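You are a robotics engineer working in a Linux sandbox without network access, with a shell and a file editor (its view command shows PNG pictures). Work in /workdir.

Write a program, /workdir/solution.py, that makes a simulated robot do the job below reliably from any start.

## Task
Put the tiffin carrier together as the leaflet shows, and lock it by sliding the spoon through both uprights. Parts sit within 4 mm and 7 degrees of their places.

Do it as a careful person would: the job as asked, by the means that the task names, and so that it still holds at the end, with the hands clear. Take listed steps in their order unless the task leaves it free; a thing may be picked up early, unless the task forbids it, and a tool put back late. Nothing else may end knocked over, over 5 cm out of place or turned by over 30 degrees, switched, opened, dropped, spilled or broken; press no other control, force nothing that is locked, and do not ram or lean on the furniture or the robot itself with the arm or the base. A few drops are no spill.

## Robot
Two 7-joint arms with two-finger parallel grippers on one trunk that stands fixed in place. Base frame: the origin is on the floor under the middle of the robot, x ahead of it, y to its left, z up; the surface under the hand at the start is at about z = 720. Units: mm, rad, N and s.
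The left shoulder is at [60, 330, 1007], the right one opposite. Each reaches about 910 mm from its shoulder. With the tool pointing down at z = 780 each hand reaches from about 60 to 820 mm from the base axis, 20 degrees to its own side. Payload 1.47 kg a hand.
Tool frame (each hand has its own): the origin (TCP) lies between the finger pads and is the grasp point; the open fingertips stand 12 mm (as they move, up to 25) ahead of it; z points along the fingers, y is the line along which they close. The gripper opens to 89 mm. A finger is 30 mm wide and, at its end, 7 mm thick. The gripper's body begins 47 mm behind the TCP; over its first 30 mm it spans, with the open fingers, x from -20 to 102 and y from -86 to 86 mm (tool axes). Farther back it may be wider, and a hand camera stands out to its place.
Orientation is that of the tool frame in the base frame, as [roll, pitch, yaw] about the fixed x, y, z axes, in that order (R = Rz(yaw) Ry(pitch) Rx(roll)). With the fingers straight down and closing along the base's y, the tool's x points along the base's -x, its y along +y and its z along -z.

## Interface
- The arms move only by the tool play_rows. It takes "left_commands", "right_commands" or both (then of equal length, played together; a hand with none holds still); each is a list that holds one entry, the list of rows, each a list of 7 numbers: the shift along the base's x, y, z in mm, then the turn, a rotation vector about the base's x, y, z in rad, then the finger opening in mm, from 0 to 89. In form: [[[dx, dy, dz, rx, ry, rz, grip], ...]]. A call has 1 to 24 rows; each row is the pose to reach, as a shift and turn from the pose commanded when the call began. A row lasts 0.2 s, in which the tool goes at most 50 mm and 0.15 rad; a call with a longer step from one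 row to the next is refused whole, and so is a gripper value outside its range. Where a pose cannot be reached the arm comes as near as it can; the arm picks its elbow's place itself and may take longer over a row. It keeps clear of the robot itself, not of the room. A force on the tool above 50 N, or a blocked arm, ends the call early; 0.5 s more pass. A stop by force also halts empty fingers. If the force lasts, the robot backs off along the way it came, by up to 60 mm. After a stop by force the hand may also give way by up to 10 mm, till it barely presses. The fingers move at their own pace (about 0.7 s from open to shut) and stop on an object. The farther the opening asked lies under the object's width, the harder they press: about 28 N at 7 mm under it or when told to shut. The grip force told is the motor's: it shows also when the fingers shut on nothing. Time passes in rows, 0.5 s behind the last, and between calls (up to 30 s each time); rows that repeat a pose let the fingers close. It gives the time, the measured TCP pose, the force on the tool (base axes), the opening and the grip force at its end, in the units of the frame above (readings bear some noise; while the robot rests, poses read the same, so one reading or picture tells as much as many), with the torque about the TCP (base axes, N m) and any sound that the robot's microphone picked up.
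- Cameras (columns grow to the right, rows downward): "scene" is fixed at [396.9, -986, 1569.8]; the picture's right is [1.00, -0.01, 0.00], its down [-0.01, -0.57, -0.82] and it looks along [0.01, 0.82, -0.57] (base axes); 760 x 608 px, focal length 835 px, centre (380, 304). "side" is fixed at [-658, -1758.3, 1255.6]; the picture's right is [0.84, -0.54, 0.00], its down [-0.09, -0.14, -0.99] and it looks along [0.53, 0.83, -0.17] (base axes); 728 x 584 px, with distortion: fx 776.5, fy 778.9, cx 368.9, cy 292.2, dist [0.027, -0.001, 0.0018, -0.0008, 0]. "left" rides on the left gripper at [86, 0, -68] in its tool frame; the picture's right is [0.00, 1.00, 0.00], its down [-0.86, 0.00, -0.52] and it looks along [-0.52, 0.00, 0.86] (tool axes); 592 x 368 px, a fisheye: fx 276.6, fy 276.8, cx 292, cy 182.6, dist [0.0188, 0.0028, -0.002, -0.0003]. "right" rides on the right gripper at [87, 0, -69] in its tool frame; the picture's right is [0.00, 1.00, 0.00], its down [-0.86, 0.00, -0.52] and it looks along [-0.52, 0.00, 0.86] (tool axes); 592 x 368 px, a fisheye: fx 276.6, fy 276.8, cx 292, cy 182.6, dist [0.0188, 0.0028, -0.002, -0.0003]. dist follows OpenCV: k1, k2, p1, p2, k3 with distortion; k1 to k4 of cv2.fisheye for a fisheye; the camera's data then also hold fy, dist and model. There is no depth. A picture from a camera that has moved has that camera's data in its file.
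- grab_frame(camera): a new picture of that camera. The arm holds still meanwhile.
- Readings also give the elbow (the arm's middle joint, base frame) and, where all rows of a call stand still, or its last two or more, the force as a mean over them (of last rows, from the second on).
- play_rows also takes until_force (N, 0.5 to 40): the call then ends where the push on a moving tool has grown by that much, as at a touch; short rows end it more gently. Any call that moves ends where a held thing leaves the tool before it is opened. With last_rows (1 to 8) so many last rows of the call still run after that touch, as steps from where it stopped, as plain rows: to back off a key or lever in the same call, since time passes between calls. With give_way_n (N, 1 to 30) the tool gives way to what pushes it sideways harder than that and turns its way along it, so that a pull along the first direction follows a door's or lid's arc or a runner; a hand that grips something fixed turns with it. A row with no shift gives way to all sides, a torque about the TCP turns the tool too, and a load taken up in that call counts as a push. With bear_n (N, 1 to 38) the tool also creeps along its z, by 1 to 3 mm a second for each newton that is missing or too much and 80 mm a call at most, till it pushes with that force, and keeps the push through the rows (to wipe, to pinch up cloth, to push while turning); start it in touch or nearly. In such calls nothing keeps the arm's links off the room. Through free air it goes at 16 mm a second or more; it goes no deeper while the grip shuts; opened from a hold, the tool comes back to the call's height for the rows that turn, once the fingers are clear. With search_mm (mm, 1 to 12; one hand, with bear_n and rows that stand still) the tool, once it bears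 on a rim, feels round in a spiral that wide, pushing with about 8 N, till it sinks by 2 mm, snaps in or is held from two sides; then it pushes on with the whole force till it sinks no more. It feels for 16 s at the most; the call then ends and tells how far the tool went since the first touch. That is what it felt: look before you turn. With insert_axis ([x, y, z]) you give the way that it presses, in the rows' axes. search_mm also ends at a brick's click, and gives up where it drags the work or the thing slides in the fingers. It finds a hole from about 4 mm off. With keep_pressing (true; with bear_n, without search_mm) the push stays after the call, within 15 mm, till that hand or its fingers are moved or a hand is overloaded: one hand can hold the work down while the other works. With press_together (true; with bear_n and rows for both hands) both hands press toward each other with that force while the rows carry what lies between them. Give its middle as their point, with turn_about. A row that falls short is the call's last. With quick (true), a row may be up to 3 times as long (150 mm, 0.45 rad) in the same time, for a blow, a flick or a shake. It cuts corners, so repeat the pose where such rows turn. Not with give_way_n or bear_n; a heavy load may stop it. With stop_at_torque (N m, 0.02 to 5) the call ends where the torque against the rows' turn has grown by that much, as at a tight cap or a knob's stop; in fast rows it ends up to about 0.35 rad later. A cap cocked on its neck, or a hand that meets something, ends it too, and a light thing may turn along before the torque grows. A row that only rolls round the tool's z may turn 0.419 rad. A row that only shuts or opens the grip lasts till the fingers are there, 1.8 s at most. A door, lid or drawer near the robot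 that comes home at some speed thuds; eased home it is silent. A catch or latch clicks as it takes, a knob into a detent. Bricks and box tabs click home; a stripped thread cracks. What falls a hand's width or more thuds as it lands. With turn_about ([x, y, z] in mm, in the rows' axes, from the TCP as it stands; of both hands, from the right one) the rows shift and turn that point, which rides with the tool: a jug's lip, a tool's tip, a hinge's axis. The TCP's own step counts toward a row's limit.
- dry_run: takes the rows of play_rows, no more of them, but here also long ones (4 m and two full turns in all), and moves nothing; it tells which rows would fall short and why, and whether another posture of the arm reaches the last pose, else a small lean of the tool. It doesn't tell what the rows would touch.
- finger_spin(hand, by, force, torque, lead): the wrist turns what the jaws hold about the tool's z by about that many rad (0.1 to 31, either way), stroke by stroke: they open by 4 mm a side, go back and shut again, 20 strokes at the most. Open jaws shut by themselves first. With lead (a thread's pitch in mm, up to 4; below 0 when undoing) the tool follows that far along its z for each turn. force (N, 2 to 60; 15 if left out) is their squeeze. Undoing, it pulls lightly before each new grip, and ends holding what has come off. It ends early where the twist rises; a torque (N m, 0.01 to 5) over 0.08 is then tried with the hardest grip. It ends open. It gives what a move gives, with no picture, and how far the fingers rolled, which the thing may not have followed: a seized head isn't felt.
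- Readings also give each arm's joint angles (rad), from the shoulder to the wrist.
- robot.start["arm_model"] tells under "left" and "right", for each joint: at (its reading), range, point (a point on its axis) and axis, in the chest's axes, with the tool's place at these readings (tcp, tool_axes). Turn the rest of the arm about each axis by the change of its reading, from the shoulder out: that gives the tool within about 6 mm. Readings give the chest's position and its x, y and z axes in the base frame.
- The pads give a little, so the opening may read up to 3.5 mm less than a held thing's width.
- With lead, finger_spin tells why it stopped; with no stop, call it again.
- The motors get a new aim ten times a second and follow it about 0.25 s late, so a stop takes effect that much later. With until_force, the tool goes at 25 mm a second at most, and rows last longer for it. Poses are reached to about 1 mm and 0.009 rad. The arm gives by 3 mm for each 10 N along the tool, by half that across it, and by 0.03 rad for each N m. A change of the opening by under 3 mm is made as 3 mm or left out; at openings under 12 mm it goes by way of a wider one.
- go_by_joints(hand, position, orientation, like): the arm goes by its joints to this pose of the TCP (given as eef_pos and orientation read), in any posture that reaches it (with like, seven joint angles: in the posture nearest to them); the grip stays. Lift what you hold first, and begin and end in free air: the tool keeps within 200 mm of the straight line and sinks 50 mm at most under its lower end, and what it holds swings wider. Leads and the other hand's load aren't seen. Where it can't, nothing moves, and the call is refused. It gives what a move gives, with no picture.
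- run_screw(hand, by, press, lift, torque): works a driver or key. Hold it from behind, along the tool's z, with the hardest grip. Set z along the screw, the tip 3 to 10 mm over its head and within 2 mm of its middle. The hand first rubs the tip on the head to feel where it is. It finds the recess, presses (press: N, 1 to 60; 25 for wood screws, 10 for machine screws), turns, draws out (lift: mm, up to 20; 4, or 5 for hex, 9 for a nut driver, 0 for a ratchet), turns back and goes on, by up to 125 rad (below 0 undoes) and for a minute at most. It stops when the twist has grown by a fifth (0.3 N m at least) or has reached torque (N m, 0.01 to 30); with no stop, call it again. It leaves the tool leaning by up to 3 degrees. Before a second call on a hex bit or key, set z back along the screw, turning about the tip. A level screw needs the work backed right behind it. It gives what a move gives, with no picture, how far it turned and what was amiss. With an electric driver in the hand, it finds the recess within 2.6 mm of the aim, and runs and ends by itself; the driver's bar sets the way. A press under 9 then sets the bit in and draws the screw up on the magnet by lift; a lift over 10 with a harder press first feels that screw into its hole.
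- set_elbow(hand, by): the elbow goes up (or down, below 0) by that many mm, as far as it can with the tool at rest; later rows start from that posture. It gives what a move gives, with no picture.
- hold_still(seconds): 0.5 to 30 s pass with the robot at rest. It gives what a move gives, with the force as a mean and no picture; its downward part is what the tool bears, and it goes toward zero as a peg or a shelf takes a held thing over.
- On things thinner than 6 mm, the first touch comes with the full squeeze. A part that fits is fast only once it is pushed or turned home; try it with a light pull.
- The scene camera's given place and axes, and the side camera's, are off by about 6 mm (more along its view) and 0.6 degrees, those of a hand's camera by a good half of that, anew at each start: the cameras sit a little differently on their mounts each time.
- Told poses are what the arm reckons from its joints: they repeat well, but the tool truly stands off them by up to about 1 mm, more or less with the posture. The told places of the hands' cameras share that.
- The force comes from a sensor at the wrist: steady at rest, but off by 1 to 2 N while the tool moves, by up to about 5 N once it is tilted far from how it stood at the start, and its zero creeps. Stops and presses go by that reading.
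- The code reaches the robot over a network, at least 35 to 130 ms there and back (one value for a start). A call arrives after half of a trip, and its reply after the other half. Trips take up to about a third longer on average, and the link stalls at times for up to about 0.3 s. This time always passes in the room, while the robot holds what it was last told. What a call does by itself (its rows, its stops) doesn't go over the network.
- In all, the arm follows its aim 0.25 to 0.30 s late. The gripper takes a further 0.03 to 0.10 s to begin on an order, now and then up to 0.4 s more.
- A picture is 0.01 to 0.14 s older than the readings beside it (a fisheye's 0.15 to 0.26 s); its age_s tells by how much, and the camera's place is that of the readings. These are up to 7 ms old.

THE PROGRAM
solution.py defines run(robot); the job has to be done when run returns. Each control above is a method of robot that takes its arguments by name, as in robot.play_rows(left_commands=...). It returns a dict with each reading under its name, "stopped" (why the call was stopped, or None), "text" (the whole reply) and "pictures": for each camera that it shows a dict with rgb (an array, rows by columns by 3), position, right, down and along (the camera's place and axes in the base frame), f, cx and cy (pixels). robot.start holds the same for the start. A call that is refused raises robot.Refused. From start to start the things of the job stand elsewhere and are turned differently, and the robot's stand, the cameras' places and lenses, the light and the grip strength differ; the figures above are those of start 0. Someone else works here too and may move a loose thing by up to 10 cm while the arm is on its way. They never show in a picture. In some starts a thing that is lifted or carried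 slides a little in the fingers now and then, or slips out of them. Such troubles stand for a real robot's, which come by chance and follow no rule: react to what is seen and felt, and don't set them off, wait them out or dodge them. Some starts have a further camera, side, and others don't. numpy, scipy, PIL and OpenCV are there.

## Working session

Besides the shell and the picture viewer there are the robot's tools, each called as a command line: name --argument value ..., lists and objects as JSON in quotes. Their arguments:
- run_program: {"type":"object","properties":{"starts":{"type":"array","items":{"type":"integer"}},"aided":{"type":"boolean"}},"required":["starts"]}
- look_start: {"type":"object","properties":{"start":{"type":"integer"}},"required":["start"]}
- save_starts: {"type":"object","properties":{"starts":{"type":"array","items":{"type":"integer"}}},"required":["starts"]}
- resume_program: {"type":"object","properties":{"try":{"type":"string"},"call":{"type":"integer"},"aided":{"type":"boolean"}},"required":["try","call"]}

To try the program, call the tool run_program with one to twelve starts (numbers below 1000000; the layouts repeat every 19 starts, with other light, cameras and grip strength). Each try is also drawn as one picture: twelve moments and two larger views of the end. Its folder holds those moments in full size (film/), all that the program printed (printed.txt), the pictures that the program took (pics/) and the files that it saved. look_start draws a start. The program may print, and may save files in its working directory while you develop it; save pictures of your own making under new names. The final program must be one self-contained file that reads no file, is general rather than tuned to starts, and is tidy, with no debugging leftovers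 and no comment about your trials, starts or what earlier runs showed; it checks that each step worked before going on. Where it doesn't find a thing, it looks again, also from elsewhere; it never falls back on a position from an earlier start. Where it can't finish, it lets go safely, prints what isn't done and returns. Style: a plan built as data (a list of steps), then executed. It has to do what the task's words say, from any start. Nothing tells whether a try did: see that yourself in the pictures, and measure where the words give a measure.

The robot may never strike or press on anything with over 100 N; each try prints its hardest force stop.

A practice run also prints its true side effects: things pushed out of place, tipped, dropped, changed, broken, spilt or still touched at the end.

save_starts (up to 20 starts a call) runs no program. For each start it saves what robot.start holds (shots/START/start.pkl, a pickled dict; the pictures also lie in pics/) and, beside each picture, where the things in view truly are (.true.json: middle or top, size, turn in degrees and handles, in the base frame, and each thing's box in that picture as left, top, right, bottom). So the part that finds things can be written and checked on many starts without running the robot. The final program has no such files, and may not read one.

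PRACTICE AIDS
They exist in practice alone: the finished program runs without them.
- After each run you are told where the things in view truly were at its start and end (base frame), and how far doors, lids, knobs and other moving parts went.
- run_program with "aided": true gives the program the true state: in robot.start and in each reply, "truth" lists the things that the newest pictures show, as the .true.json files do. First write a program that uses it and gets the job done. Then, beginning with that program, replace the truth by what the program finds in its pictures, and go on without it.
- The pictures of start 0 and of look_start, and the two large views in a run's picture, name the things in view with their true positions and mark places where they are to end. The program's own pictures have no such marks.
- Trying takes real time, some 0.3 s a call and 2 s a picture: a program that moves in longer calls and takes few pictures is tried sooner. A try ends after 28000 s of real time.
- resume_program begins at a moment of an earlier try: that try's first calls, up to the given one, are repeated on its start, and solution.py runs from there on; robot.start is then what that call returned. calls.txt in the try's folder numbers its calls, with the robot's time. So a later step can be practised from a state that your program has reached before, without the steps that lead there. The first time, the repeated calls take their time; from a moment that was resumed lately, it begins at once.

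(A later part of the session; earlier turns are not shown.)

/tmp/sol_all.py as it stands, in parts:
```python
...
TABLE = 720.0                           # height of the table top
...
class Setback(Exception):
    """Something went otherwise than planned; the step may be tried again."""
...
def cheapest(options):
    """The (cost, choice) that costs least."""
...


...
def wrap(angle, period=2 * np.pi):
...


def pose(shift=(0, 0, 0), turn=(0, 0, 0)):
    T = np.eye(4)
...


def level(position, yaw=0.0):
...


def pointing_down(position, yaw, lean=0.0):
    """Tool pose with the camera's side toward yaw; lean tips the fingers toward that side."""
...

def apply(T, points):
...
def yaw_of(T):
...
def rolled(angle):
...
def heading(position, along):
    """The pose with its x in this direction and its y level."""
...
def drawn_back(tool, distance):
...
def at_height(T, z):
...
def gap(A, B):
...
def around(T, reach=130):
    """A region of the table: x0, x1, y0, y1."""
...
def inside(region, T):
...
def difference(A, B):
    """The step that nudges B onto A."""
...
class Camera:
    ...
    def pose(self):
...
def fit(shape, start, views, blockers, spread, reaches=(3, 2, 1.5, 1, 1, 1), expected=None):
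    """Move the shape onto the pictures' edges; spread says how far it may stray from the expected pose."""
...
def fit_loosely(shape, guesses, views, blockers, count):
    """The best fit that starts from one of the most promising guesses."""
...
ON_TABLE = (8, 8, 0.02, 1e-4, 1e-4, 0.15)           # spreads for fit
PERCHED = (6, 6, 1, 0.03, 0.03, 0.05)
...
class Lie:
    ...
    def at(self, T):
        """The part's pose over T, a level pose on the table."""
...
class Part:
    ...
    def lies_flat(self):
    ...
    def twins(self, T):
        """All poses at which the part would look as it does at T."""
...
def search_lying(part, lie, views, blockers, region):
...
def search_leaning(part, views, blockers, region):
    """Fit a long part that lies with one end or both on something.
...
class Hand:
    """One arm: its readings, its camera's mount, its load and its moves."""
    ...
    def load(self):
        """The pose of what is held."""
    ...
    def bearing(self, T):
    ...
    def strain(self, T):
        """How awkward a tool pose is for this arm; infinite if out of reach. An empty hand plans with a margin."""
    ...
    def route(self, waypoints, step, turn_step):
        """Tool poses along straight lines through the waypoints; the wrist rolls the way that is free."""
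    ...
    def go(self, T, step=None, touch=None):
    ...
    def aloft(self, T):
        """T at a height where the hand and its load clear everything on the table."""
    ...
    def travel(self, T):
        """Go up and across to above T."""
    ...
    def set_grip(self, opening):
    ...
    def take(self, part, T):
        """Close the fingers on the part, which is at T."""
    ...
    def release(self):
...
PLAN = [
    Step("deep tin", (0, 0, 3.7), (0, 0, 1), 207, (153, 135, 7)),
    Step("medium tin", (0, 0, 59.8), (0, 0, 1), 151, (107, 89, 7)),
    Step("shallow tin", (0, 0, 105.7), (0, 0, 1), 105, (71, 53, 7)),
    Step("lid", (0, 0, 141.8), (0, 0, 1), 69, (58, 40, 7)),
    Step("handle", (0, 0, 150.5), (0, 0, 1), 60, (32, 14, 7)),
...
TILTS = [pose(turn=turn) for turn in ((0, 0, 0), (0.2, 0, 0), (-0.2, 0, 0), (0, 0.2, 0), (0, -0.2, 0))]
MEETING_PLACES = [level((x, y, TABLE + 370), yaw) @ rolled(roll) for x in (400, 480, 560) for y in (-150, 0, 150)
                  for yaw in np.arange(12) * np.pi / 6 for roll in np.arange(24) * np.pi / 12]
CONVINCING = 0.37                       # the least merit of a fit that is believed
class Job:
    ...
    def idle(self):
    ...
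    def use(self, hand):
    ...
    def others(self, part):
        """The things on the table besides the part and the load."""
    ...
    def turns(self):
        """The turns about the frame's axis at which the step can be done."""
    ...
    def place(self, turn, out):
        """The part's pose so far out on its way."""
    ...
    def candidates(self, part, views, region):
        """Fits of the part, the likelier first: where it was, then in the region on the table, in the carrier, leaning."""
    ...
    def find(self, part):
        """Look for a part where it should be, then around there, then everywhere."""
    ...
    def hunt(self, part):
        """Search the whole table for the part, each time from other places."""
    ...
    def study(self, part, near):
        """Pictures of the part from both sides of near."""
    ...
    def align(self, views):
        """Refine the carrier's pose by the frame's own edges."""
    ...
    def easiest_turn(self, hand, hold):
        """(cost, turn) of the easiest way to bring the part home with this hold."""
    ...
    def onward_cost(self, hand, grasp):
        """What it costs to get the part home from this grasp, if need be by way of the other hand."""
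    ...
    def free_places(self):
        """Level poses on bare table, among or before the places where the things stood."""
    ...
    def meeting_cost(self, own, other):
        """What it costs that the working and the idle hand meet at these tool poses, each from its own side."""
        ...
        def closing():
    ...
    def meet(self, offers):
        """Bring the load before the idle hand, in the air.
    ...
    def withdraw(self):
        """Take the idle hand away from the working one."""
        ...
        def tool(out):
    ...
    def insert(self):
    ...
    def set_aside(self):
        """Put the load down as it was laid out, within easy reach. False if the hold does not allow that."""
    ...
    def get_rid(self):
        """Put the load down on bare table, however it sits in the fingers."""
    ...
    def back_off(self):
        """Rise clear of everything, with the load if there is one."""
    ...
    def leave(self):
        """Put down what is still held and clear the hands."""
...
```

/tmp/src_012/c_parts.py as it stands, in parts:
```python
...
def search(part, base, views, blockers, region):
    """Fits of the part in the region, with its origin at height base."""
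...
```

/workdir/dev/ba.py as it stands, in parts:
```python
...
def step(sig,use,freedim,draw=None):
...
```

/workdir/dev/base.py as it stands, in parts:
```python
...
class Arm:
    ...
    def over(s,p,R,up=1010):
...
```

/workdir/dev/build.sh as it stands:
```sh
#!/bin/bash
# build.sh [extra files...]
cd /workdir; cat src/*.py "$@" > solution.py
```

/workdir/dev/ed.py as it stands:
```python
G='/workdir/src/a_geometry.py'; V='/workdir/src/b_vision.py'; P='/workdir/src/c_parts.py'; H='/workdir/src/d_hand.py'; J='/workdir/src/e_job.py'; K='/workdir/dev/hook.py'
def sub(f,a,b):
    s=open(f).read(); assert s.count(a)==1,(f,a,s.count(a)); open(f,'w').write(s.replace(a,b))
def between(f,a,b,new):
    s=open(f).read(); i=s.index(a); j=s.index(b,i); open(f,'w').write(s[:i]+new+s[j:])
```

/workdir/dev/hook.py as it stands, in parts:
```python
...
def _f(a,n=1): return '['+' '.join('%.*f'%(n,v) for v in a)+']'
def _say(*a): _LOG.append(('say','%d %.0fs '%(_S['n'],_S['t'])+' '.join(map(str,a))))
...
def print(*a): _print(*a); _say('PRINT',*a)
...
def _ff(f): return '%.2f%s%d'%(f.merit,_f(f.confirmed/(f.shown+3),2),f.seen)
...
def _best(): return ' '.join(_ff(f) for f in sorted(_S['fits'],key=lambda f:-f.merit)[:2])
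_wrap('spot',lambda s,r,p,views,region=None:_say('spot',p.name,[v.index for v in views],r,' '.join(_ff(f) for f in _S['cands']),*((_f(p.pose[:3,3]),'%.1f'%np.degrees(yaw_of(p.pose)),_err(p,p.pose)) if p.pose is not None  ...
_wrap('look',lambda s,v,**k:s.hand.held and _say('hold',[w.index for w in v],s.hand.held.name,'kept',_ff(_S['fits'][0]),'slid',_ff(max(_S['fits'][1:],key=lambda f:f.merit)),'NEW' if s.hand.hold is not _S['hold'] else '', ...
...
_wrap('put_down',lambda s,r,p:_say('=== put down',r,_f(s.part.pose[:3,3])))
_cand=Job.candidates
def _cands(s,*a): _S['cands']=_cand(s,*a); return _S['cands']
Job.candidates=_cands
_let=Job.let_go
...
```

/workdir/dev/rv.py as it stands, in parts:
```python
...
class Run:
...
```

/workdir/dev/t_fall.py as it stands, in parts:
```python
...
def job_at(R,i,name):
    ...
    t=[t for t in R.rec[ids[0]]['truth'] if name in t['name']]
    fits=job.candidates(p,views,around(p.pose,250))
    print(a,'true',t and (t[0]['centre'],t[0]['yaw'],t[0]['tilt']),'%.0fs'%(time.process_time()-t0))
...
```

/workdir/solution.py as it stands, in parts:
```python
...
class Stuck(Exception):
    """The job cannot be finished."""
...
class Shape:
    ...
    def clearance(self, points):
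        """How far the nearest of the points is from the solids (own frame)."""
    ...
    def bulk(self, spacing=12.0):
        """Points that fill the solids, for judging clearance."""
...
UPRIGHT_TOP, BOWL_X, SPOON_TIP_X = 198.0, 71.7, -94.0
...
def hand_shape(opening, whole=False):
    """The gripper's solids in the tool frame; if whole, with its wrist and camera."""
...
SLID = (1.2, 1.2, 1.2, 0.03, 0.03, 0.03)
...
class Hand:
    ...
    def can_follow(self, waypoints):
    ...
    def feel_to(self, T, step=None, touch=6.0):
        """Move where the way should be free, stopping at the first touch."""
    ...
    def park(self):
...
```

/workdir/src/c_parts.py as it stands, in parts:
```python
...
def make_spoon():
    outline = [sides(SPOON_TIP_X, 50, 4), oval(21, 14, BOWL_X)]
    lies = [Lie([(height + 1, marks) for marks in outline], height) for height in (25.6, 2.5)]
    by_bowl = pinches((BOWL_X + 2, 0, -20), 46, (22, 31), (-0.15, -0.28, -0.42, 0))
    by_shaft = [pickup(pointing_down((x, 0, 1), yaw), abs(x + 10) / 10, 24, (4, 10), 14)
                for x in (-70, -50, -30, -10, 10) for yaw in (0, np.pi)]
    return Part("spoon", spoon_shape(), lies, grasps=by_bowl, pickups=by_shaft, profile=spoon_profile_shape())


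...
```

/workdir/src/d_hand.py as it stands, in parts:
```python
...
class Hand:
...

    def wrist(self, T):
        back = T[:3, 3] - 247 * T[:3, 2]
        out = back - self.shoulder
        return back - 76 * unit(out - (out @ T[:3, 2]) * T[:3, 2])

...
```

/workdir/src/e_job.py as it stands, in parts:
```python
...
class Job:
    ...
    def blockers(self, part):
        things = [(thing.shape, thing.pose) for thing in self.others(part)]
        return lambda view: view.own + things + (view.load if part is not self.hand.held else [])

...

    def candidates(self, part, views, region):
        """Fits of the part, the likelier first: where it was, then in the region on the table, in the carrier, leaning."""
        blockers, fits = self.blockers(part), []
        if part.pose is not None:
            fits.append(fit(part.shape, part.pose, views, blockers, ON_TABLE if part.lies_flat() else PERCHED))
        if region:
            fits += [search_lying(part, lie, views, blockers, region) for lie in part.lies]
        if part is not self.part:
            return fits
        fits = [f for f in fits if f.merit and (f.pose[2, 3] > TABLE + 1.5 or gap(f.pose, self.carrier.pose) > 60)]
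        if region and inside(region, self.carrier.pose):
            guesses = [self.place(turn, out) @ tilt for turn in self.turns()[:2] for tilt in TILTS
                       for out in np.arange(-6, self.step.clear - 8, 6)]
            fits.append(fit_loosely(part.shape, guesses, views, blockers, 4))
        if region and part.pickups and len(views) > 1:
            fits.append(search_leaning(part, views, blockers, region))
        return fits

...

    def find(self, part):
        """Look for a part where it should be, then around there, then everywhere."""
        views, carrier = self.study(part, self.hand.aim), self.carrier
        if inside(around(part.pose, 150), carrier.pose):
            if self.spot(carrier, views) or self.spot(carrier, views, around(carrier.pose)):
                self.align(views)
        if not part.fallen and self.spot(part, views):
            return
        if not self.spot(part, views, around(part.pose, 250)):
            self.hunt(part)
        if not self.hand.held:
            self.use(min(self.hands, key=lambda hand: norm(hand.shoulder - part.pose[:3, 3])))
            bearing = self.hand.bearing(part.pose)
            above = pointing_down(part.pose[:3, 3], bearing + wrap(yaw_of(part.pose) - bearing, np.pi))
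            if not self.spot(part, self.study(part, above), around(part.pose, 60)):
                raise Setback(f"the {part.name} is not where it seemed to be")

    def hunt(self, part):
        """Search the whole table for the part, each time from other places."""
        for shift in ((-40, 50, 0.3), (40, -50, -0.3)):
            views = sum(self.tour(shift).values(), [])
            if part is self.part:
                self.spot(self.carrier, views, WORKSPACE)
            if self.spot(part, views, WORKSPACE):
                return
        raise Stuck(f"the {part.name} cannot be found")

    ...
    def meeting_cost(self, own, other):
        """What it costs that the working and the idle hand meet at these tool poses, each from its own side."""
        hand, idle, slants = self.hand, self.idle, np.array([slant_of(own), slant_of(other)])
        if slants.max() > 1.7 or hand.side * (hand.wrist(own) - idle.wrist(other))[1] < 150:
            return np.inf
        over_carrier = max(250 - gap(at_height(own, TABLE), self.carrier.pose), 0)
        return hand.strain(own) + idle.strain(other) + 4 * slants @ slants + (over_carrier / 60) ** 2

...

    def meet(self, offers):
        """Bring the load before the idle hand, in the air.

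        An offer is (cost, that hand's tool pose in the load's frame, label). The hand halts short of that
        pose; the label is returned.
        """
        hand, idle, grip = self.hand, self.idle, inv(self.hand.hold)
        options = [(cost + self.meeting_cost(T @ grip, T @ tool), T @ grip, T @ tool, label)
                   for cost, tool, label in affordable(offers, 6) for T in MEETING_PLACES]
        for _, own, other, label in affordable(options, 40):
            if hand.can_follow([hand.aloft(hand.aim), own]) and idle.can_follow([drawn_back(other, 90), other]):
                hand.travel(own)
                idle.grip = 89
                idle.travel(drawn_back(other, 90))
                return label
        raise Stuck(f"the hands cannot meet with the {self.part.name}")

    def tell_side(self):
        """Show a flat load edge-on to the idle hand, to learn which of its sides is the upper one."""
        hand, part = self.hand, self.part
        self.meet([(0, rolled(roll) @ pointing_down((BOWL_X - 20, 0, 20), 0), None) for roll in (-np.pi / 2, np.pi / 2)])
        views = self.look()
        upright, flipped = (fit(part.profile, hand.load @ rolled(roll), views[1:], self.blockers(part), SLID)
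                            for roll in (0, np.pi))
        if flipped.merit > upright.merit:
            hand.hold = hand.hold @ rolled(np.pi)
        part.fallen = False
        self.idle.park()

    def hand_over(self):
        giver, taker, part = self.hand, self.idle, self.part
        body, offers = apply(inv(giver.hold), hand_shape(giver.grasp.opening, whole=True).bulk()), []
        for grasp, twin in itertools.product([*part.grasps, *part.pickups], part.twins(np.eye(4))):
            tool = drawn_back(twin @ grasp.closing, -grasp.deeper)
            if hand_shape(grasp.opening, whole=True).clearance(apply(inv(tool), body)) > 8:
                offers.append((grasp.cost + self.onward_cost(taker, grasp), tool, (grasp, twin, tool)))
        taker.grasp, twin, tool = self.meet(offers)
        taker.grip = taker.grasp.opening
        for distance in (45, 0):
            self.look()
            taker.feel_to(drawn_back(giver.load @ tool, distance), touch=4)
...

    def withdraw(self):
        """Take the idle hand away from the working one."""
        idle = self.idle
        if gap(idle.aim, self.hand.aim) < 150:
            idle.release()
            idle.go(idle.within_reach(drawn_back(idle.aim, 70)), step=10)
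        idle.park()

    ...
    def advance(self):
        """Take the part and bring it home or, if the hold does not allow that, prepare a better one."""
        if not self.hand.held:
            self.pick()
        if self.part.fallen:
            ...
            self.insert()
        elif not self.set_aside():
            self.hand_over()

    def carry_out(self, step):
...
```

View /tmp/a.png

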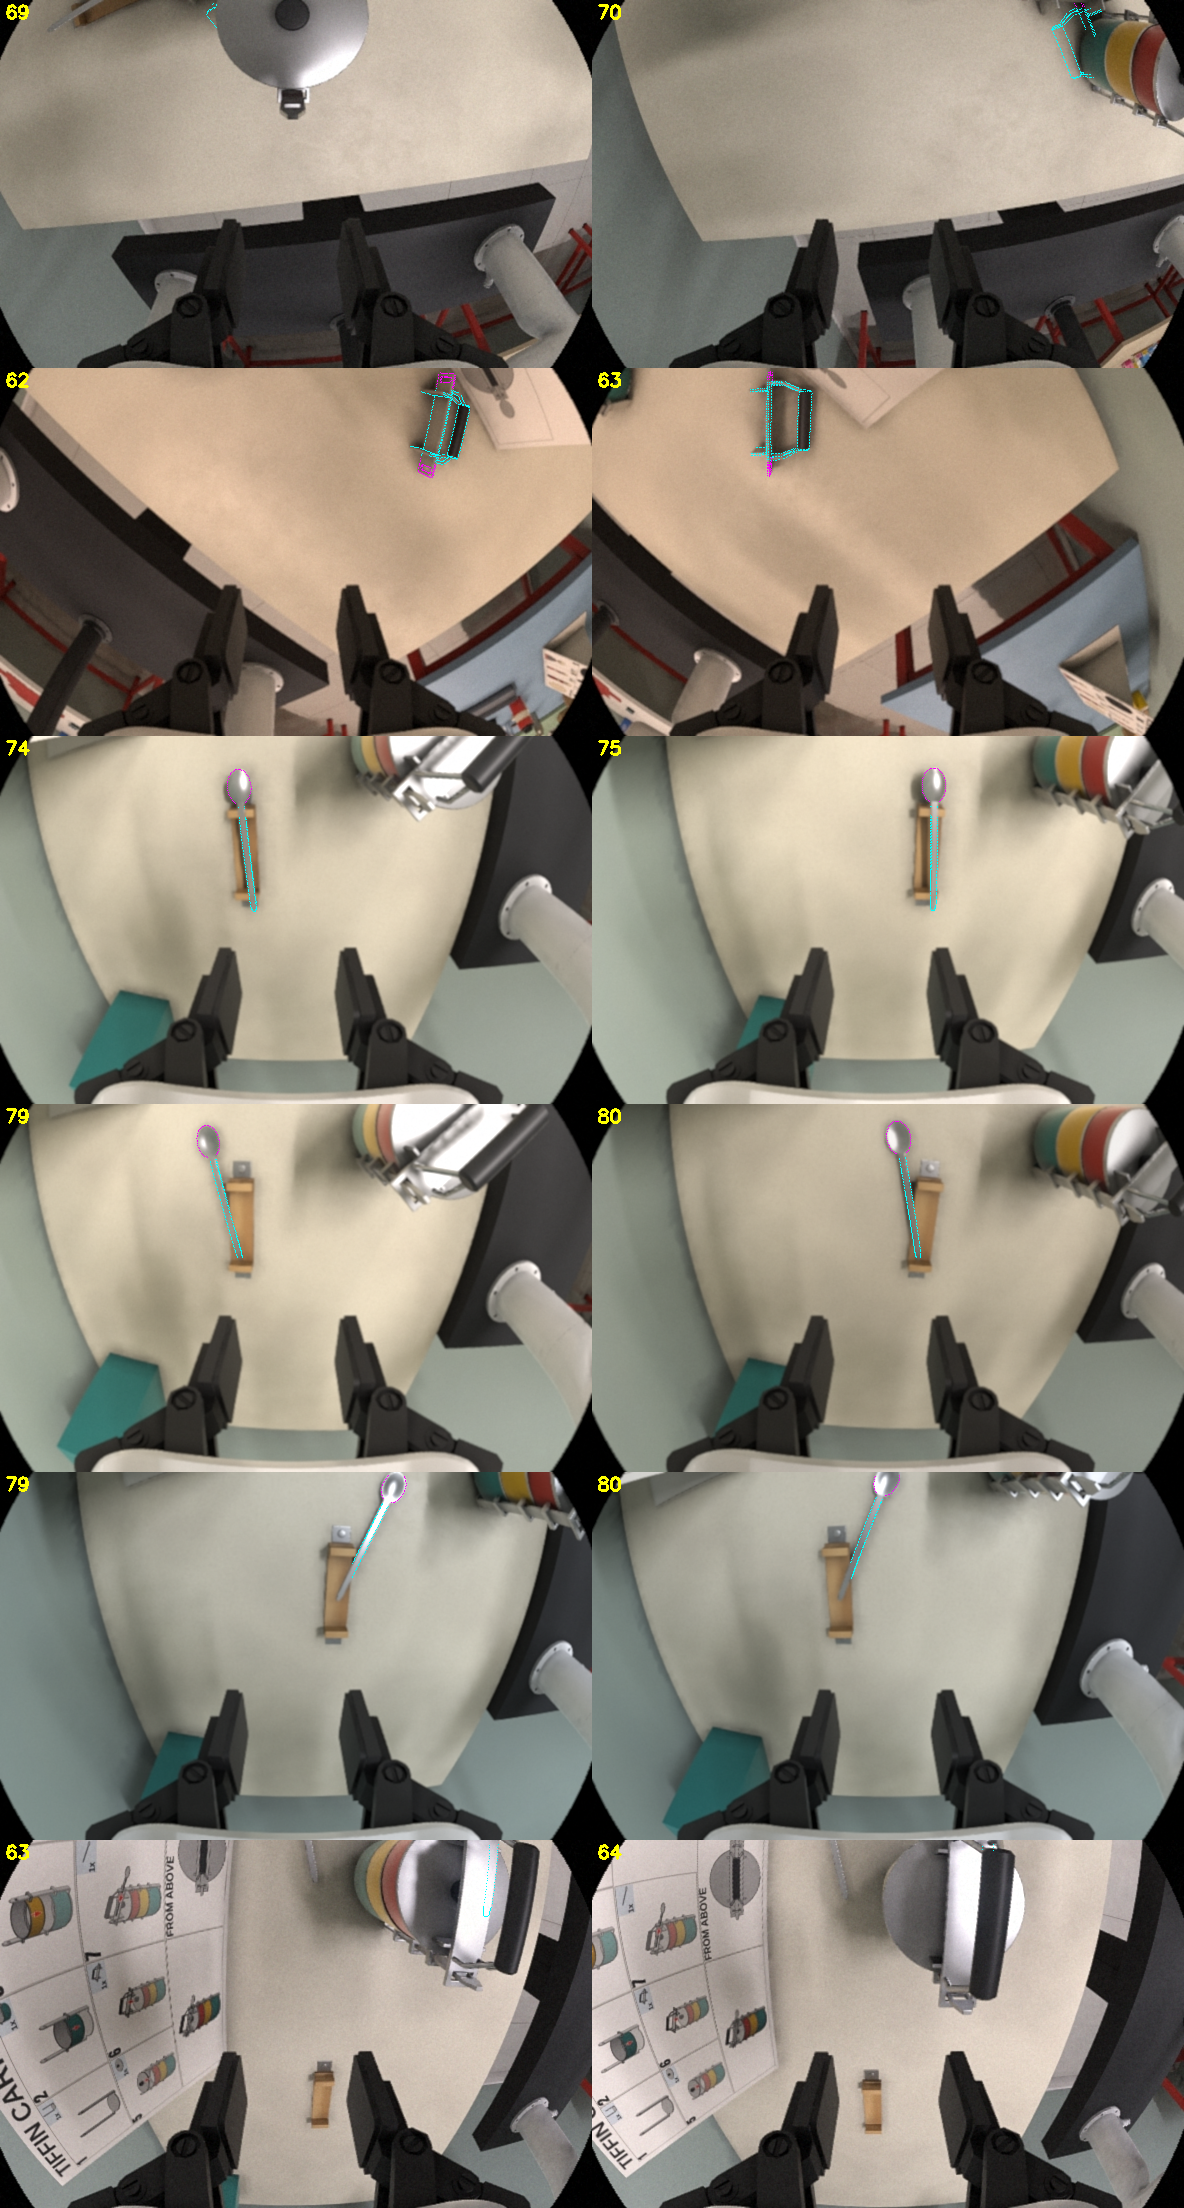

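```bash
cd /workdir; PYTHONPATH=dev python - <<'EOF'
from ed import *
between(J,"    def candidates(self","    def find(self",'''    def search(self, part, views, region):
        """(handicap, fit) for the places in the region where the part may be; the unlikelier has to fit better."""
        blockers = self.blockers(part)
        fits = [(0.01, search_lying(part, lie, views, blockers, region)) for lie in part.lies]
        if part is self.part and inside(region, self.carrier.pose):
            guesses = [self.place(turn, out) @ tilt for turn in self.turns()[:2] for tilt in TILTS
                       for out in np.arange(-6, self.step.clear - 8, 6)]
            fits.append((0.03, fit_loosely(part.shape, guesses, views, blockers, 4)))
        if part is self.part and part.pickups and len(views) > 1:
            fits.append((0.05, search_leaning(part, views, blockers, region)))
        return [(handicap, f) for handicap, f in fits if f.shown.min() > 8]

    def spot(self, part, views, region=None):
        """Update the part's pose if the views show it there or, with a region, anywhere in that."""
        fits = self.search(part, views, region) if region else []
        if part.pose is not None:
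            spread = ON_TABLE if part.lies_flat() else PERCHED
            fits.append((0, fit(part.shape, part.pose, views, self.blockers(part), spread)))
        if part is self.part:           # it cannot be on the table under the carrier
            fits = [(handicap, f) for handicap, f in fits if f.pose[2, 3] > TABLE + 1.5 or gap(f.pose, self.carrier.pose) > 60]
        doubt, found = cheapest((handicap - f.merit, f.pose) for handicap, f in fits)
        if doubt > -CONVINCING:
            return False
        if part.profile:                # a flat part's roll does not show
            found = heading(found[:3, 3], found[:3, 0])
        before = found if part.pose is None else part.pose
        part.pose = min(part.twins(found), key=lambda T: norm(difference(T, before)[3:]))
        return True

''')
between(J,"    def find(self","    def hunt(self",'''    def find(self, part):
        """Look for a part where it should be, then around there, then everywhere."""
        carrier = self.carrier
        if part.fallen:
            views = [view for turn in (-1.6, 1.6) for view in self.study(part, self.hand.over(part.pose, turn))]
        else:
            views = self.study(part, self.hand.aim)
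        if inside(around(part.pose, 150), carrier.pose):
            if self.spot(carrier, views) or self.spot(carrier, views, around(carrier.pose)):
                self.align(views)
        if not part.fallen and self.spot(part, views):
            return
        if not self.spot(part, views, around(part.pose, 250)):
            self.hunt(part)
        if not self.hand.held:
            self.use(min(self.hands, key=lambda hand: norm(hand.shoulder - part.pose[:3, 3])))
            lengthwise = self.hand.over(part.pose, wrap(yaw_of(part.pose) - self.hand.bearing(part.pose), np.pi))
            if not self.spot(part, self.study(part, lengthwise), around(part.pose, 60)):
                raise Setback(f"the {part.name} is not where it seemed to be")

''')
sub(H,"    def wrist(self, T):",'''    def over(self, T, roll):
        """The tool pointing down at T, with the wrist rolled that far from its middle."""
        return pointing_down(T[:3, 3], self.bearing(T) + roll)

    def wrist(self, T):''')
sub(J,"things = [(thing.shape, thing.pose) for thing in self.others(part)]","things = [(thing.shape, thing.pose) for thing in self.others(part) if thing is not self.spoon_rest]")
sub(K,"""_cand=Job.candidates
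def _cands(s,*a): _S['cands']=_cand(s,*a); return _S['cands']
Job.candidates=_cands""","""_cand=Job.search
def _cands(s,*a): _S['cands']=_cand(s,*a); return _S['cands']
Job.search=_cands""")
sub(K,"' '.join(_ff(f) for f in _S['cands']),","' '.join('%d:'%(100*h)+_ff(f) for h,f in (_S['cands'] if region else [])),'last',_ff(_S['fits'][-1]) if _S['fits'] else '',")
EOF
sed -i 's/fits=job.candidates(p,views,around(p.pose,250))/fits=[f for _,f in job.search(p,views,around(p.pose,250))]/' dev/t_fall.py
cat > dev/drop.py <<'EOF'


# ======== drop harness (dev only): the part is dropped on purpose instead of being inserted
_DROPS={'handle':2,'spoon':2}
_SHORT=True
_rng=None
_insert=Job.insert
class _Next(Exception): pass
def _drop_insert(s):
    global _rng
    hand,part=s.hand,s.part
    if _rng is None: _rng=np.random.default_rng(int(abs(s.carrier.pose[0,3])*1000))
    if _DROPS.get(part.name,0)<=0:
        if _SHORT and part.name=='handle':
            s.set_aside(); s.back_off(); raise _Next()
        return _insert(s)
    _DROPS[part.name]-=1
    if _SHORT:
        taken=np.vstack([apply(t.pose,t.bulk)[:,:2] for t in s.others(part)])
        c=[T for T in s.free_places() if hand.strain(T@inv(hand.hold))<3 and T[0,3]>350]
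        c=sorted(c,key=lambda T:-norm(taken-T[:2,3],axis=1).min())[:120]
        T=at_height(c[_rng.integers(len(c))]@inv(hand.hold),TABLE+290)
    else:
        turn=s.easiest_turn(hand,hand.hold)[1]
        rows=hand.route([hand.aloft(s.place(turn,s.step.clear)@inv(hand.hold))],20,0.1)
        rows=[R for R in rows if gap(at_height(R@hand.hold,TABLE),s.carrier.pose)>130] or rows[:1]
        T=at_height(rows[_rng.integers(len(rows))],TABLE+290)
    hand.travel(T)
    T=at_height(hand.aim,TABLE+_rng.uniform(130,290))@pose(turn=_rng.normal(0,0.22,3)*(1,0.6,0))
    hand.go(T)
    _say('!!!! DROP',part.name,_f(hand.tool[:3,3]))
    hand.held=None; hand.set_grip(60)
    part.pose,part.fallen=part.lies[0].at(level((*hand.load[:2,3],TABLE),yaw_of(hand.load))),True
    raise Setback('dropped on purpose')
Job.insert=_drop_insert
if _SHORT: del PLAN[:4]
_carry2=Job.carry_out
def _carry3(s,step):
    try: _carry2(s,step)
    except _Next: pass
    except Stuck as e:
        if not _SHORT: raise
        print('STUCK',e); s.leave()
Job.carry_out=_carry3
EOF
python dev/t_fall.py 012_start37:handle:71,72,73,74,75,76 012_start43:spoon:79,80 012_start34:spoon:79,80 011_start28:spoon:63,64
PYTHONPATH=dev python - <<'EOF'
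# offline planning test: meetings
import sys
from t_fall import *
R=Run('012_start43'); 
for name,i in (('handle',64),('spoon',74)):
  job=job_at(R,i,name); p=job.part
  Hand.can_follow=lambda s,w:True
  def trav(s,T): print('  ',s.name,T[:3,3],'z',T[:3,2],'x',T[:3,0],'strain %.1f'%s.strain(T))
  Hand.travel=trav
  class Done(Exception): pass
  def look(s,**k): raise Done
  Job.look=look
  for h in job.hands:
    job.hand=h
    for g in p.pickups[:1] if name=='handle' else p.pickups[6:8]:
      for flip in (0,np.pi) if name=='spoon' else (0,):
        h.held,h.grasp,h.hold=p,g,inv(drawn_back(g.carrying,-2))@rolled(flip); print(name,h.name,'flip',flip,g.closing[:3,0]); t0=time.time()
        for f in (job.hand_over,)+((job.tell_side,) if name=='spoon' and not flip else ()):
          try: f()
          except Done: print('  ',f.__name__,job.idle.grasp.closing[:3,3],'%.1fs'%(time.time()-t0))
          except Stuck as e: print('  ',e)
    h.held=None
EOF
```

```text
012_start37:handle:71,72,73,74,75,76 true ([575.0, 117.0, 735.0], -87.0, 104) 54s
   0.37 [0.34 0.39] [324.93 115.92] (array([578.88, 135.06, 720.  ]), array([ 0.  , -0.  , 92.71]))
   0.53 [0.57 0.48] [390.07 101.5 ] (array([540.01, 114.56, 744.05]), array([104.45,   0.  ,  93.47]))
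   0.15 [0.14 0.15] [575.35 193.67] (array([486.26,  43.45, 877.09]), array([-12.31,  -0.75,  -8.28]))
   0.53 [0.57 0.48] [392.52 101.61] (array([539.66, 114.72, 745.5 ]), array([104.89,   0.23,  93.41]))
012_start43:spoon:79,80 true ([554.0, 223.0, 725.0], -76.0, 6) 6s
   0.37 [0.46 0.29] [186.94  56.5 ] (array([555.22, 222.52, 745.6 ]), array([ -0.  ,   0.  , -75.62]))
   0.66 [0.61 0.7 ] [177.05  52.98] (array([554.49, 222.25, 722.5 ]), array([ -0.  ,   0.  , -75.67]))
   0.71 [0.69 0.72] [179.49  53.29] (array([554.22, 222.01, 726.05]), array([ -0.49,   1.01, -75.67]))
012_start34:spoon:79,80 true ([495.0, 139.0, 725.0], -112.0, 2) 7s
   0.54 [0.52 0.51] [196.94  33.4 ] (array([501.87, 139.35, 745.6 ]), array([   0.  ,    0.  , -112.13]))
   0.70 [0.72 0.64] [185.23  35.91] (array([494.83, 140.26, 722.5 ]), array([   0.  ,    0.  , -111.87]))
   0.73 [0.76 0.67] [177.12  35.25] (array([494.91, 139.57, 724.54]), array([   0.57,    1.69, -112.07]))
011_start28:spoon:63,64 true ([671.0, -230.0, 723.0], -79.0, 180) 7s
   0.32 [0.27 0.33] [110.08  40.85] (array([875.73,  52.93, 745.6 ]), array([  -0.  ,   -0.  , -153.81]))
   0.30 [0.3  0.27] [105.29  38.36] (array([884.66,  64.25, 722.5 ]), array([   0.  ,   -0.  , -153.58]))
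   0.35 [0.33 0.34] [185.13  38.58] (array([836.84, -86.63, 770.08]), array([ -7.56,  36.61, -68.84]))Traceback (most recent call last):
  File "<stdin>", line 3, in <module>
  File "/workdir/dev/t_fall.py", line 3, in <module>
    from rv import *
  File "/workdir/dev/rv.py", line 2, in <module>
    from off import *
  File "/workdir/dev/off.py", line 6, in <module>
    from sol_all import *
  File "/tmp/sol_all.py", line 13, in <module>
    import cv2
ModuleNotFoundError: No module named 'cv2'
```

```bash
cd /workdir; cat > dev/t_meet.py <<'EOF'
import sys; sys.path.insert(0,'/workdir/dev')
from t_fall import *
R=Run('012_start43'); 
for name,i in (('handle',64),('spoon',74)):
  job=job_at(R,i,name); p=job.part
  Hand.can_follow=lambda s,w:True
  def trav(s,T): print('  ',s.name,T[:3,3],'z',T[:3,2],'x',T[:3,0],'strain %.1f'%s.strain(T))
  Hand.travel=trav
  class Done(Exception): pass
  def look(s,**k): raise Done
  Job.look=look
  for h in job.hands:
    job.hand=h
    for g in p.pickups[:1] if name=='handle' else p.pickups[6:8]:
      for flip in (0,np.pi) if name=='spoon' else (0,):
        h.held,h.grasp,h.hold=p,g,inv(drawn_back(g.carrying,-2))@rolled(flip); print(name,h.name,'flip',flip,g.closing[:3,0]); t0=time.time()
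        for f in (job.hand_over,)+((job.tell_side,) if name=='spoon' and not flip else ()):
          try: f()
          except Done: print('  ',f.__name__,job.idle.grasp and job.idle.grasp.closing[:3,3],'%.1fs'%(time.time()-t0))
          except Stuck as e: print('  ',e)
    h.held=None
EOF
python dev/t_meet.py
```

```text
handle left flip 0 [1. 0. 0.]
   left [ 333.   -156.08 1114.47] z [-0.   -0.71 -0.71] x [-1.  0.  0.] strain 0.0
   right [ 400.   -258.89 1198.89] z [ 0.    0.71 -0.71] x [ 1. -0. -0.] strain 0.0
   hand_over [ 0.  0. 64.] 0.9s
handle right flip 0 [1. 0. 0.]
   right [ 467.   -143.92 1114.47] z [ 0.    0.71 -0.71] x [1. 0. 0.] strain 0.0
   left [ 400.    -41.11 1198.89] z [ 0.   -0.71 -0.71] x [-1.  0. -0.] strain 0.0
   hand_over [ 0.  0. 64.] 0.7s
spoon left flip 0 [1. 0. 0.]
   the hands cannot meet with the spoon
   left [ 383.74 -140.   1106.26] z [ 0.71 -0.   -0.71] x [-0. -1.  0.] strain 0.0
   right [ 477.78 -201.7  1167.78] z [-0.71  0.   -0.71] x [-0. -1.  0.] strain inf
   tell_side [ 67.  -15.   21.6] 0.2s
spoon left flip 3.141592653589793 [1. 0. 0.]
   left [ 390. -127. 1090.] z [ 0. -1.  0.] x [1. 0. 0.] strain 0.0
   right [ 490.74 -244.96 1090.  ] z [-0.15  0.99 -0.  ] x [ 0.99  0.15 -0.  ] strain 0.0
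   hand_over [77.29  0.    5.97] 0.9s
spoon left flip 0 [-1.  0.  0.]
   the hands cannot meet with the spoon
   left [ 390.   -133.74 1106.26] z [ 0.   -0.71 -0.71] x [-1.  0. -0.] strain 0.0
   right [ 451.7  -227.78 1167.78] z [ 0.    0.71 -0.71] x [1. 0. 0.] strain 0.0
   tell_side [77.29  0.    5.97] 0.2s
spoon left flip 3.141592653589793 [-1.  0.  0.]
   left [ 390. -127. 1090.] z [ 0. -1. -0.] x [-1. -0. -0.] strain 0.0
   right [ 490.74 -244.96 1090.  ] z [-0.15  0.99 -0.  ] x [ 0.99  0.15 -0.  ] strain 0.0
   hand_over [77.29  0.    5.97] 0.8s
spoon right flip 0 [1. 0. 0.]
   the hands cannot meet with the spoon
   right [ 390.   -166.26 1106.26] z [ 0.    0.71 -0.71] x [1. 0. 0.] strain 0.0
   left [ 451.7   -72.22 1167.78] z [ 0.   -0.71 -0.71] x [1. 0. 0.] strain 0.0
   tell_side [-10.  -0.  25.] 0.2s
spoon right flip 3.141592653589793 [1. 0. 0.]
   right [ 390. -173. 1090.] z [ 0.  1. -0.] x [1. 0. 0.] strain 0.0
   left [ 490.74  -55.04 1090.  ] z [-0.15 -0.99  0.  ] x [ 0.99 -0.15  0.  ] strain 0.0
   hand_over [77.29  0.    5.97] 0.9s
spoon right flip 0 [-1.  0.  0.]
   the hands cannot meet with the spoon
   right [ 410.   -166.26 1106.26] z [ 0.    0.71 -0.71] x [ 1. -0. -0.] strain 0.0
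   left [ 348.3   -72.22 1167.78] z [-0.   -0.71 -0.71] x [-1.  0.  0.] strain 0.0
   tell_side [77.29  0.    5.97] 0.2s
spoon right flip 3.141592653589793 [-1.  0.  0.]
   right [ 410. -173. 1090.] z [ 0.  1. -0.] x [ 1. -0. -0.] strain 0.0
   left [ 309.26  -55.04 1090.  ] z [ 0.15 -0.99 -0.  ] x [-0.99 -0.15 -0.  ] strain 0.1
   hand_over [77.29  0.    5.97] 1.6s
```

```bash
cd /workdir; PYTHONPATH=dev:$PYTHONPATH python - <<'EOF'
from ed import *
sub(P,"abs(x + 10) / 10, 24, (4, 10), 14)\n                for x in (-70, -50, -30, -10, 10) for yaw in (0, np.pi)]","abs(x + 30) / 10 + np.pi - yaw, 24, (4, 10), 14)\n                for x in (-70, -50, -30, -10, 10, 30) for yaw in (0, np.pi)]")
sub(J,'''        return hand.strain(own) + idle.strain(other) + 4''','''        return hand.strain(own) + max(idle.strain(other), idle.strain(drawn_back(other, 90))) + 4''')
between(J,"    def meet(self","    def withdraw(self",'''    def meet(self, offers):
        """Bring the load before the idle hand, in the air.

        An offer begins with a cost and that hand's tool pose in the load's frame; the hand halts short of
        that pose. Returns the offer that was taken, or None if the hands cannot meet.
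        """
        hand, idle, grip = self.hand, self.idle, inv(self.hand.hold)
        options = [(offer[0] + self.meeting_cost(T @ grip, T @ offer[1]), T, offer)
                   for offer in affordable(offers, 6) for T in MEETING_PLACES]
        for _, T, offer in affordable(options, 40):
            own, other = T @ grip, T @ offer[1]
            if hand.can_follow([hand.aloft(hand.aim), own]) and idle.can_follow([drawn_back(other, 90), other]):
                hand.travel(own)
                idle.grip = 89
                idle.travel(drawn_back(other, 90))
                return offer
        return None

    def tell_side(self):
        """Show a flat load edge-on to the idle hand, to learn which of its sides is the upper one."""
        hand, part = self.hand, self.part
        if not self.meet([(0, rolled(roll) @ pointing_down((BOWL_X - 20, 0, 20), 0)) for roll in (-np.pi / 2, np.pi / 2)]):
            raise Stuck(f"the {part.name} cannot be shown to the other hand")
        views = self.look()
        upright, flipped = (fit(part.profile, hand.load @ rolled(roll), views[1:], self.blockers(part), SLID)
                            for roll in (0, np.pi))
        if flipped.merit > upright.merit:
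            hand.hold = hand.hold @ rolled(np.pi)
        part.fallen = False
        self.idle.park()

    def hand_over(self):
        """Pass the load to the other hand. False if the hold does not allow that."""
        giver, taker, part = self.hand, self.idle, self.part
        body, offers = apply(inv(giver.hold), hand_shape(giver.grasp.opening, whole=True).bulk()), []
        for grasp, twin in itertools.product([*part.grasps, *part.pickups], part.twins(np.eye(4))):
            tool = drawn_back(twin @ grasp.closing, -grasp.deeper)
            if hand_shape(grasp.opening, whole=True).clearance(apply(inv(tool), body)) > 8:
                offers.append((grasp.cost + self.onward_cost(taker, grasp), tool, grasp, twin))
        offer = self.meet(offers)
        if not offer:
            return False
        _, tool, taker.grasp, twin = offer
        taker.grip = taker.grasp.opening
        for distance in (45, 0):
            self.look()
            taker.feel_to(drawn_back(giver.load @ tool, distance), touch=4)
        taker.take(part, giver.load @ twin)
        self.hand = taker
        giver.release()
        self.withdraw()
        self.look(just_taken=True)
        return True

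''')
sub(J,'''        elif not self.set_aside():
            self.hand_over()
''','''        elif not (self.set_aside() or self.hand_over()):
            self.get_rid()
''')
EOF
python dev/t_meet.py | grep -v "^   left\|^   right"; dev/build.sh dev/hook.py dev/drop.py; python -m py_compile solution.py
```

```text
handle left flip 0 [1. 0. 0.]
   hand_over [ 0.  0. 64.] 1.4s
handle right flip 0 [1. 0. 0.]
   hand_over [ 0.  0. 64.] 0.7s
spoon left flip 0 [1. 0. 0.]
   tell_side [ 67.  -15.   21.6] 0.2s
spoon left flip 3.141592653589793 [1. 0. 0.]
   hand_over [77.29  0.    5.97] 0.8s
spoon left flip 0 [-1.  0.  0.]
   tell_side [77.29  0.    5.97] 0.2s
spoon left flip 3.141592653589793 [-1.  0.  0.]
   hand_over [77.29  0.    5.97] 0.9s
spoon right flip 0 [1. 0. 0.]
   tell_side [-10.  -0.  25.] 0.2s
spoon right flip 3.141592653589793 [1. 0. 0.]
   hand_over [77.29  0.    5.97] 1.1s
spoon right flip 0 [-1.  0.  0.]
   tell_side [77.29  0.    5.97] 0.2s
spoon right flip 3.141592653589793 [-1.  0.  0.]
   hand_over [77.29  0.    5.97] 1.4s
```

run_program --starts '[0,1,2,3,4,6]' --aided true

```text
start 0: the program ran to its end; ended at 1421 s after 672 calls; force stops 0; side effects: none; picture: runs/013_start0/film.png
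truly, at the start (base frame, mm): tiffin frame middle [448.0, 164.0, 819.0], turned 71.0 degrees; deep tiffin tin middle [358.0, 401.0, 751.0], turned 11.0 degrees; medium tiffin tin middle [348.0, -194.0, 746.0], turned -172.0 degrees; shallow tiffin tin middle [450.0, 563.0, 741.0], turned -113.0 degrees; tiffin lid middle [405.0, -9.0, 733.0], turned -60.0 degrees; tiffin handle middle [607.0, -4.0, 756.0], turned 141.0 degrees; tiffin spoon middle [580.0, 351.0, 744.0], turned -90.0 degrees; leaflet middle [800.0, -87.0, 853.0], turned -87.0 degrees
truly, at the end (base frame, mm): tiffin frame middle [237.0, -287.0, 819.0], turned 51.0 degrees; deep tiffin tin middle [358.0, 401.0, 751.0], turned 11.0 degrees; medium tiffin tin middle [348.0, -260.0, 746.0], turned -163.0 degrees; shallow tiffin tin middle [450.0, 563.0, 741.0], turned -113.0 degrees; tiffin lid middle [426.0, -160.0, 733.0], turned -9.0 degrees; tiffin handle middle [540.0, 61.0, 756.0], turned 0.0 degrees; tiffin spoon middle [580.0, 352.0, 744.0], turned -90.0 degrees
Setback: dropped on purpose.
Setback: dropped on purpose.
Setback: something is in the left hand's way.
Setback: something is in the left hand's way.
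The handle is in place.
Setback: dropped on purpose.
Setback: dropped on purpose.
Setback: the spoon is not between the fingers.
Setback: the carrier has moved.
Setback: the carrier is not where it was.
Setback: the carrier has moved.
Setback: the carrier is not where it was.
Setback: the carrier has moved.
Setback: the carrier is not where it was.
Setback: the carrier has moved.
Setback: the carrier is not where it was.
Setback: the carrier has moved.
Setback: the carrier is not where it was.
Setback: something is in the left hand's way.
Setback: the carrier is not where it was.
Setback: the carrier has moved.
Setback: the carrier is not where it was.
Setback: the carrier has moved.
Setback: the carrier is not where it was.
Setback: the carrier has moved.
STUCK the spoon would not go home
The spoon is in place.

start 1: the program ran to its end; ended at 962 s after 468 calls; force stops 0; side effects: none; picture: runs/013_start1/film.png
truly, at the start (base frame, mm): tiffin frame middle [501.0, 103.0, 819.0], turned 149.0 degrees; deep tiffin tin middle [478.0, 272.0, 751.0], turned 75.0 degrees; medium tiffin tin middle [521.0, -256.0, 746.0], turned 128.0 degrees; shallow tiffin tin middle [479.0, 504.0, 741.0], turned 176.0 degrees; tiffin lid middle [421.0, -49.0, 733.0], turned 89.0 degrees; tiffin handle middle [574.0, -63.0, 756.0], turned -156.0 degrees; tiffin spoon middle [630.0, 251.0, 744.0], turned -90.0 degrees; leaflet middle [805.0, -202.0, 853.0], turned -85.0 degrees
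truly, at the end (base frame, mm): tiffin frame middle [735.0, -56.0, 819.0], turned 136.0 degrees; deep tiffin tin middle [478.0, 272.0, 751.0], turned 75.0 degrees; medium tiffin tin middle [588.0, -290.0, 746.0], turned 128.0 degrees; shallow tiffin tin middle [479.0, 504.0, 741.0], turned 176.0 degrees; tiffin lid middle [421.0, -49.0, 733.0], turned 89.0 degrees; tiffin handle middle [620.0, -95.0, 735.0], turned -180.0 degrees; tiffin spoon middle [722.0, -44.0, 892.0], turned 136.0 degrees
Setback: dropped on purpose.
Setback: dropped on purpose.
Setback: the handle is not where it was.
STUCK the handle cannot be reached
The handle is in place.
Setback: dropped on purpose.
Setback: dropped on purpose.
Setback: the carrier has moved.
Setback: the carrier is not where it was.
Setback: the carrier has moved.
Setback: the carrier is not where it was.
Setback: the carrier has moved.
Setback: the carrier is not where it was.
Setback: the carrier has moved.
Setback: the carrier is not where it was.
Setback: the carrier has moved.
Setback: the carrier is not where it was.
The spoon is in place.

start 2: the program ran to its end; ended at 960 s after 454 calls; force stops 0; side effects: none; picture: runs/013_start2/film.png
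truly, at the start (base frame, mm): tiffin frame middle [332.0, 53.0, 819.0], turned -74.0 degrees; deep tiffin tin middle [352.0, 224.0, 751.0], turned 155.0 degrees; medium tiffin tin middle [533.0, -339.0, 746.0], turned -29.0 degrees; shallow tiffin tin middle [354.0, 486.0, 741.0], turned -124.0 degrees; tiffin lid middle [317.0, -100.0, 733.0], turned -82.0 degrees; tiffin handle middle [470.0, 17.0, 756.0], turned 76.0 degrees; tiffin spoon middle [530.0, 201.0, 744.0], turned -90.0 degrees; leaflet middle [760.0, -140.0, 853.0], turned -93.0 degrees
truly, at the end (base frame, mm): tiffin frame middle [494.0, -92.0, 819.0], turned 126.0 degrees; deep tiffin tin middle [361.0, 238.0, 751.0], turned 146.0 degrees; medium tiffin tin middle [533.0, -339.0, 746.0], turned -29.0 degrees; shallow tiffin tin middle [354.0, 486.0, 741.0], turned -124.0 degrees; tiffin lid middle [317.0, -100.0, 733.0], turned -82.0 degrees; tiffin handle middle [460.0, 20.0, 756.0], turned -1.0 degrees; tiffin spoon middle [477.0, -31.0, 723.0], turned -172.0 degrees
Setback: dropped on purpose.
Setback: the left arm did not get there (out of reach).
The handle is in place.
Setback: dropped on purpose.
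Setback: dropped on purpose.
Setback: the carrier has moved.
Setback: the carrier is not where it was.
Setback: the carrier has moved.
Setback: the carrier is not where it was.
Setback: the carrier has moved.
Setback: the carrier is not where it was.
Setback: the carrier has moved.
Setback: the carrier is not where it was.
Setback: the carrier has moved.
Setback: the carrier is not where it was.
STUCK the carrier cannot be found
The spoon is in place.

start 3: the program ran to its end; ended at 1511 s after 746 calls; force stops 0; side effects: none; picture: runs/013_start3/film.png
truly, at the start (base frame, mm): tiffin frame middle [338.0, 224.0, 819.0], turned -27.0 degrees; deep tiffin tin middle [344.0, 503.0, 751.0], turned -82.0 degrees; medium tiffin tin middle [481.0, -216.0, 746.0], turned -122.0 degrees; shallow tiffin tin middle [496.0, 627.0, 741.0], turned -179.0 degrees; tiffin lid middle [451.0, 50.0, 733.0], turned -109.0 degrees; tiffin handle middle [668.0, 272.0, 756.0], turned 36.0 degrees; tiffin spoon middle [530.0, 351.0, 744.0], turned -90.0 degrees; leaflet middle [731.0, -70.0, 853.0], turned -94.0 degrees
truly, at the end (base frame, mm): tiffin frame middle [218.0, 291.0, 819.0], turned -29.0 degrees; deep tiffin tin middle [344.0, 503.0, 751.0], turned -82.0 degrees; medium tiffin tin middle [481.0, -216.0, 746.0], turned -122.0 degrees; shallow tiffin tin middle [496.0, 627.0, 741.0], turned -179.0 degrees; tiffin lid middle [451.0, 50.0, 733.0], turned -109.0 degrees; tiffin handle middle [540.0, 160.0, 756.0], turned 0.0 degrees; tiffin spoon middle [528.0, 352.0, 744.0], turned -90.0 degrees
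Setback: dropped on purpose.
Setback: something is in the left hand's way.
Setback: something is in the left hand's way.
Setback: the right arm did not get there (out of reach).
The handle is in place.
Setback: dropped on purpose.
Setback: dropped on purpose.
Setback: the carrier has moved.
Setback: the carrier is not where it was.
Setback: the carrier has moved.
Setback: the carrier is not where it was.
Setback: something is in the left hand's way.
Setback: something is in the left hand's way.
Setback: something is in the left hand's way.
Setback: something is in the left hand's way.
Setback: something is in the left hand's way.
Setback: something is in the left hand's way.
Setback: something is in the left hand's way.
Setback: something is in the left hand's way.
Setback: something is in the left hand's way.
Setback: something is in the left hand's way.
Setback: something is in the left hand's way.
Setback: something is in the left hand's way.
Setback: something is in the left hand's way.
STUCK the spoon would not go home
The spoon is in place.

start 4: the program ran to its end; ended at 981 s after 448 calls; force stops 0; side effects: none; picture: runs/013_start4/film.png
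truly, at the start (base frame, mm): tiffin frame middle [397.0, 42.0, 819.0], turned 78.0 degrees; deep tiffin tin middle [316.0, 201.0, 751.0], turned -177.0 degrees; medium tiffin tin middle [425.0, -351.0, 746.0], turned -15.0 degrees; shallow tiffin tin middle [470.0, 402.0, 741.0], turned 101.0 degrees; tiffin lid middle [326.0, -173.0, 733.0], turned -81.0 degrees; tiffin handle middle [492.0, -133.0, 756.0], turned -42.0 degrees; tiffin spoon middle [530.0, 151.0, 744.0], turned -90.0 degrees; leaflet middle [735.0, -270.0, 853.0], turned -80.0 degrees
truly, at the end (base frame, mm): tiffin frame middle [440.0, 293.0, 819.0], turned 82.0 degrees; deep tiffin tin middle [316.0, 201.0, 751.0], turned -177.0 degrees; medium tiffin tin middle [425.0, -351.0, 746.0], turned -15.0 degrees; shallow tiffin tin middle [470.0, 404.0, 741.0], turned 101.0 degrees; tiffin lid middle [326.0, -173.0, 733.0], turned -81.0 degrees; tiffin handle middle [614.0, -242.0, 748.0], turned -80.0 degrees; tiffin spoon middle [437.0, 276.0, 892.0], turned -98.0 degrees
Setback: dropped on purpose.
STUCK the handle cannot be found
The handle is in place.
Setback: dropped on purpose.
Setback: dropped on purpose.
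Setback: the carrier has moved.
Setback: the carrier has moved.
Setback: the carrier is not where it was.
Setback: the carrier has moved.
Setback: the carrier is not where it was.
Setback: the carrier has moved.
Setback: the carrier is not where it was.
Setback: the carrier has moved.
Setback: the carrier is not where it was.
The spoon is in place.

start 6: the program ran to its end; ended at 1556 s after 638 calls; force stops 0; side effects: tiffin handle on the floor; picture: runs/013_start6/film.png
truly, at the start (base frame, mm): tiffin frame middle [540.0, 225.0, 819.0], turned -43.0 degrees; deep tiffin tin middle [570.0, 419.0, 751.0], turned 15.0 degrees; medium tiffin tin middle [646.0, -301.0, 746.0], turned -47.0 degrees; shallow tiffin tin middle [878.0, 177.0, 741.0], turned -108.0 degrees; tiffin lid middle [506.0, -26.0, 733.0], turned 84.0 degrees; tiffin handle middle [664.0, 61.0, 756.0], turned -19.0 degrees; tiffin spoon middle [730.0, 251.0, 744.0], turned -90.0 degrees
truly, at the end (base frame, mm): tiffin frame middle [692.0, 83.0, 819.0], turned -42.0 degrees; deep tiffin tin middle [570.0, 419.0, 751.0], turned 15.0 degrees; medium tiffin tin middle [646.0, -301.0, 746.0], turned -47.0 degrees; shallow tiffin tin middle [878.0, 177.0, 741.0], turned -108.0 degrees; tiffin lid middle [506.0, -26.0, 733.0], turned 85.0 degrees; tiffin handle middle [-143.0, -646.0, 15.0], turned -140.0 degrees; tiffin spoon middle [649.0, 151.0, 724.0], turned -45.0 degrees
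Setback: dropped on purpose.
STUCK the handle cannot be found
The handle is in place.
Setback: dropped on purpose.
Setback: the left arm did not get there (out of reach).
Setback: the spoon has left the fingers.
Setback: the left fingers have not closed on the spoon.
Setback: the left fingers have not closed on the spoon.
Setback: the left fingers have not closed on the spoon.
Setback: the left fingers have not closed on the spoon.
Setback: the left fingers have not closed on the spoon.
Setback: the left fingers have not closed on the spoon.
Setback: the left fingers have not closed on the spoon.
Setback: the left fingers have not closed on the spoon.
Setback: the left arm did not get there (stopped in row 2 (left hand): the held thing left the tool; the commanded pose is now the measured one).
Setback: the spoon has left the fingers.
Setback: the carrier has moved.
Setback: the carrier is not where it was.
Setback: the carrier has moved.
Setback: the carrier is not where it was.
STUCK the spoon would not go home
The spoon is in place.
```

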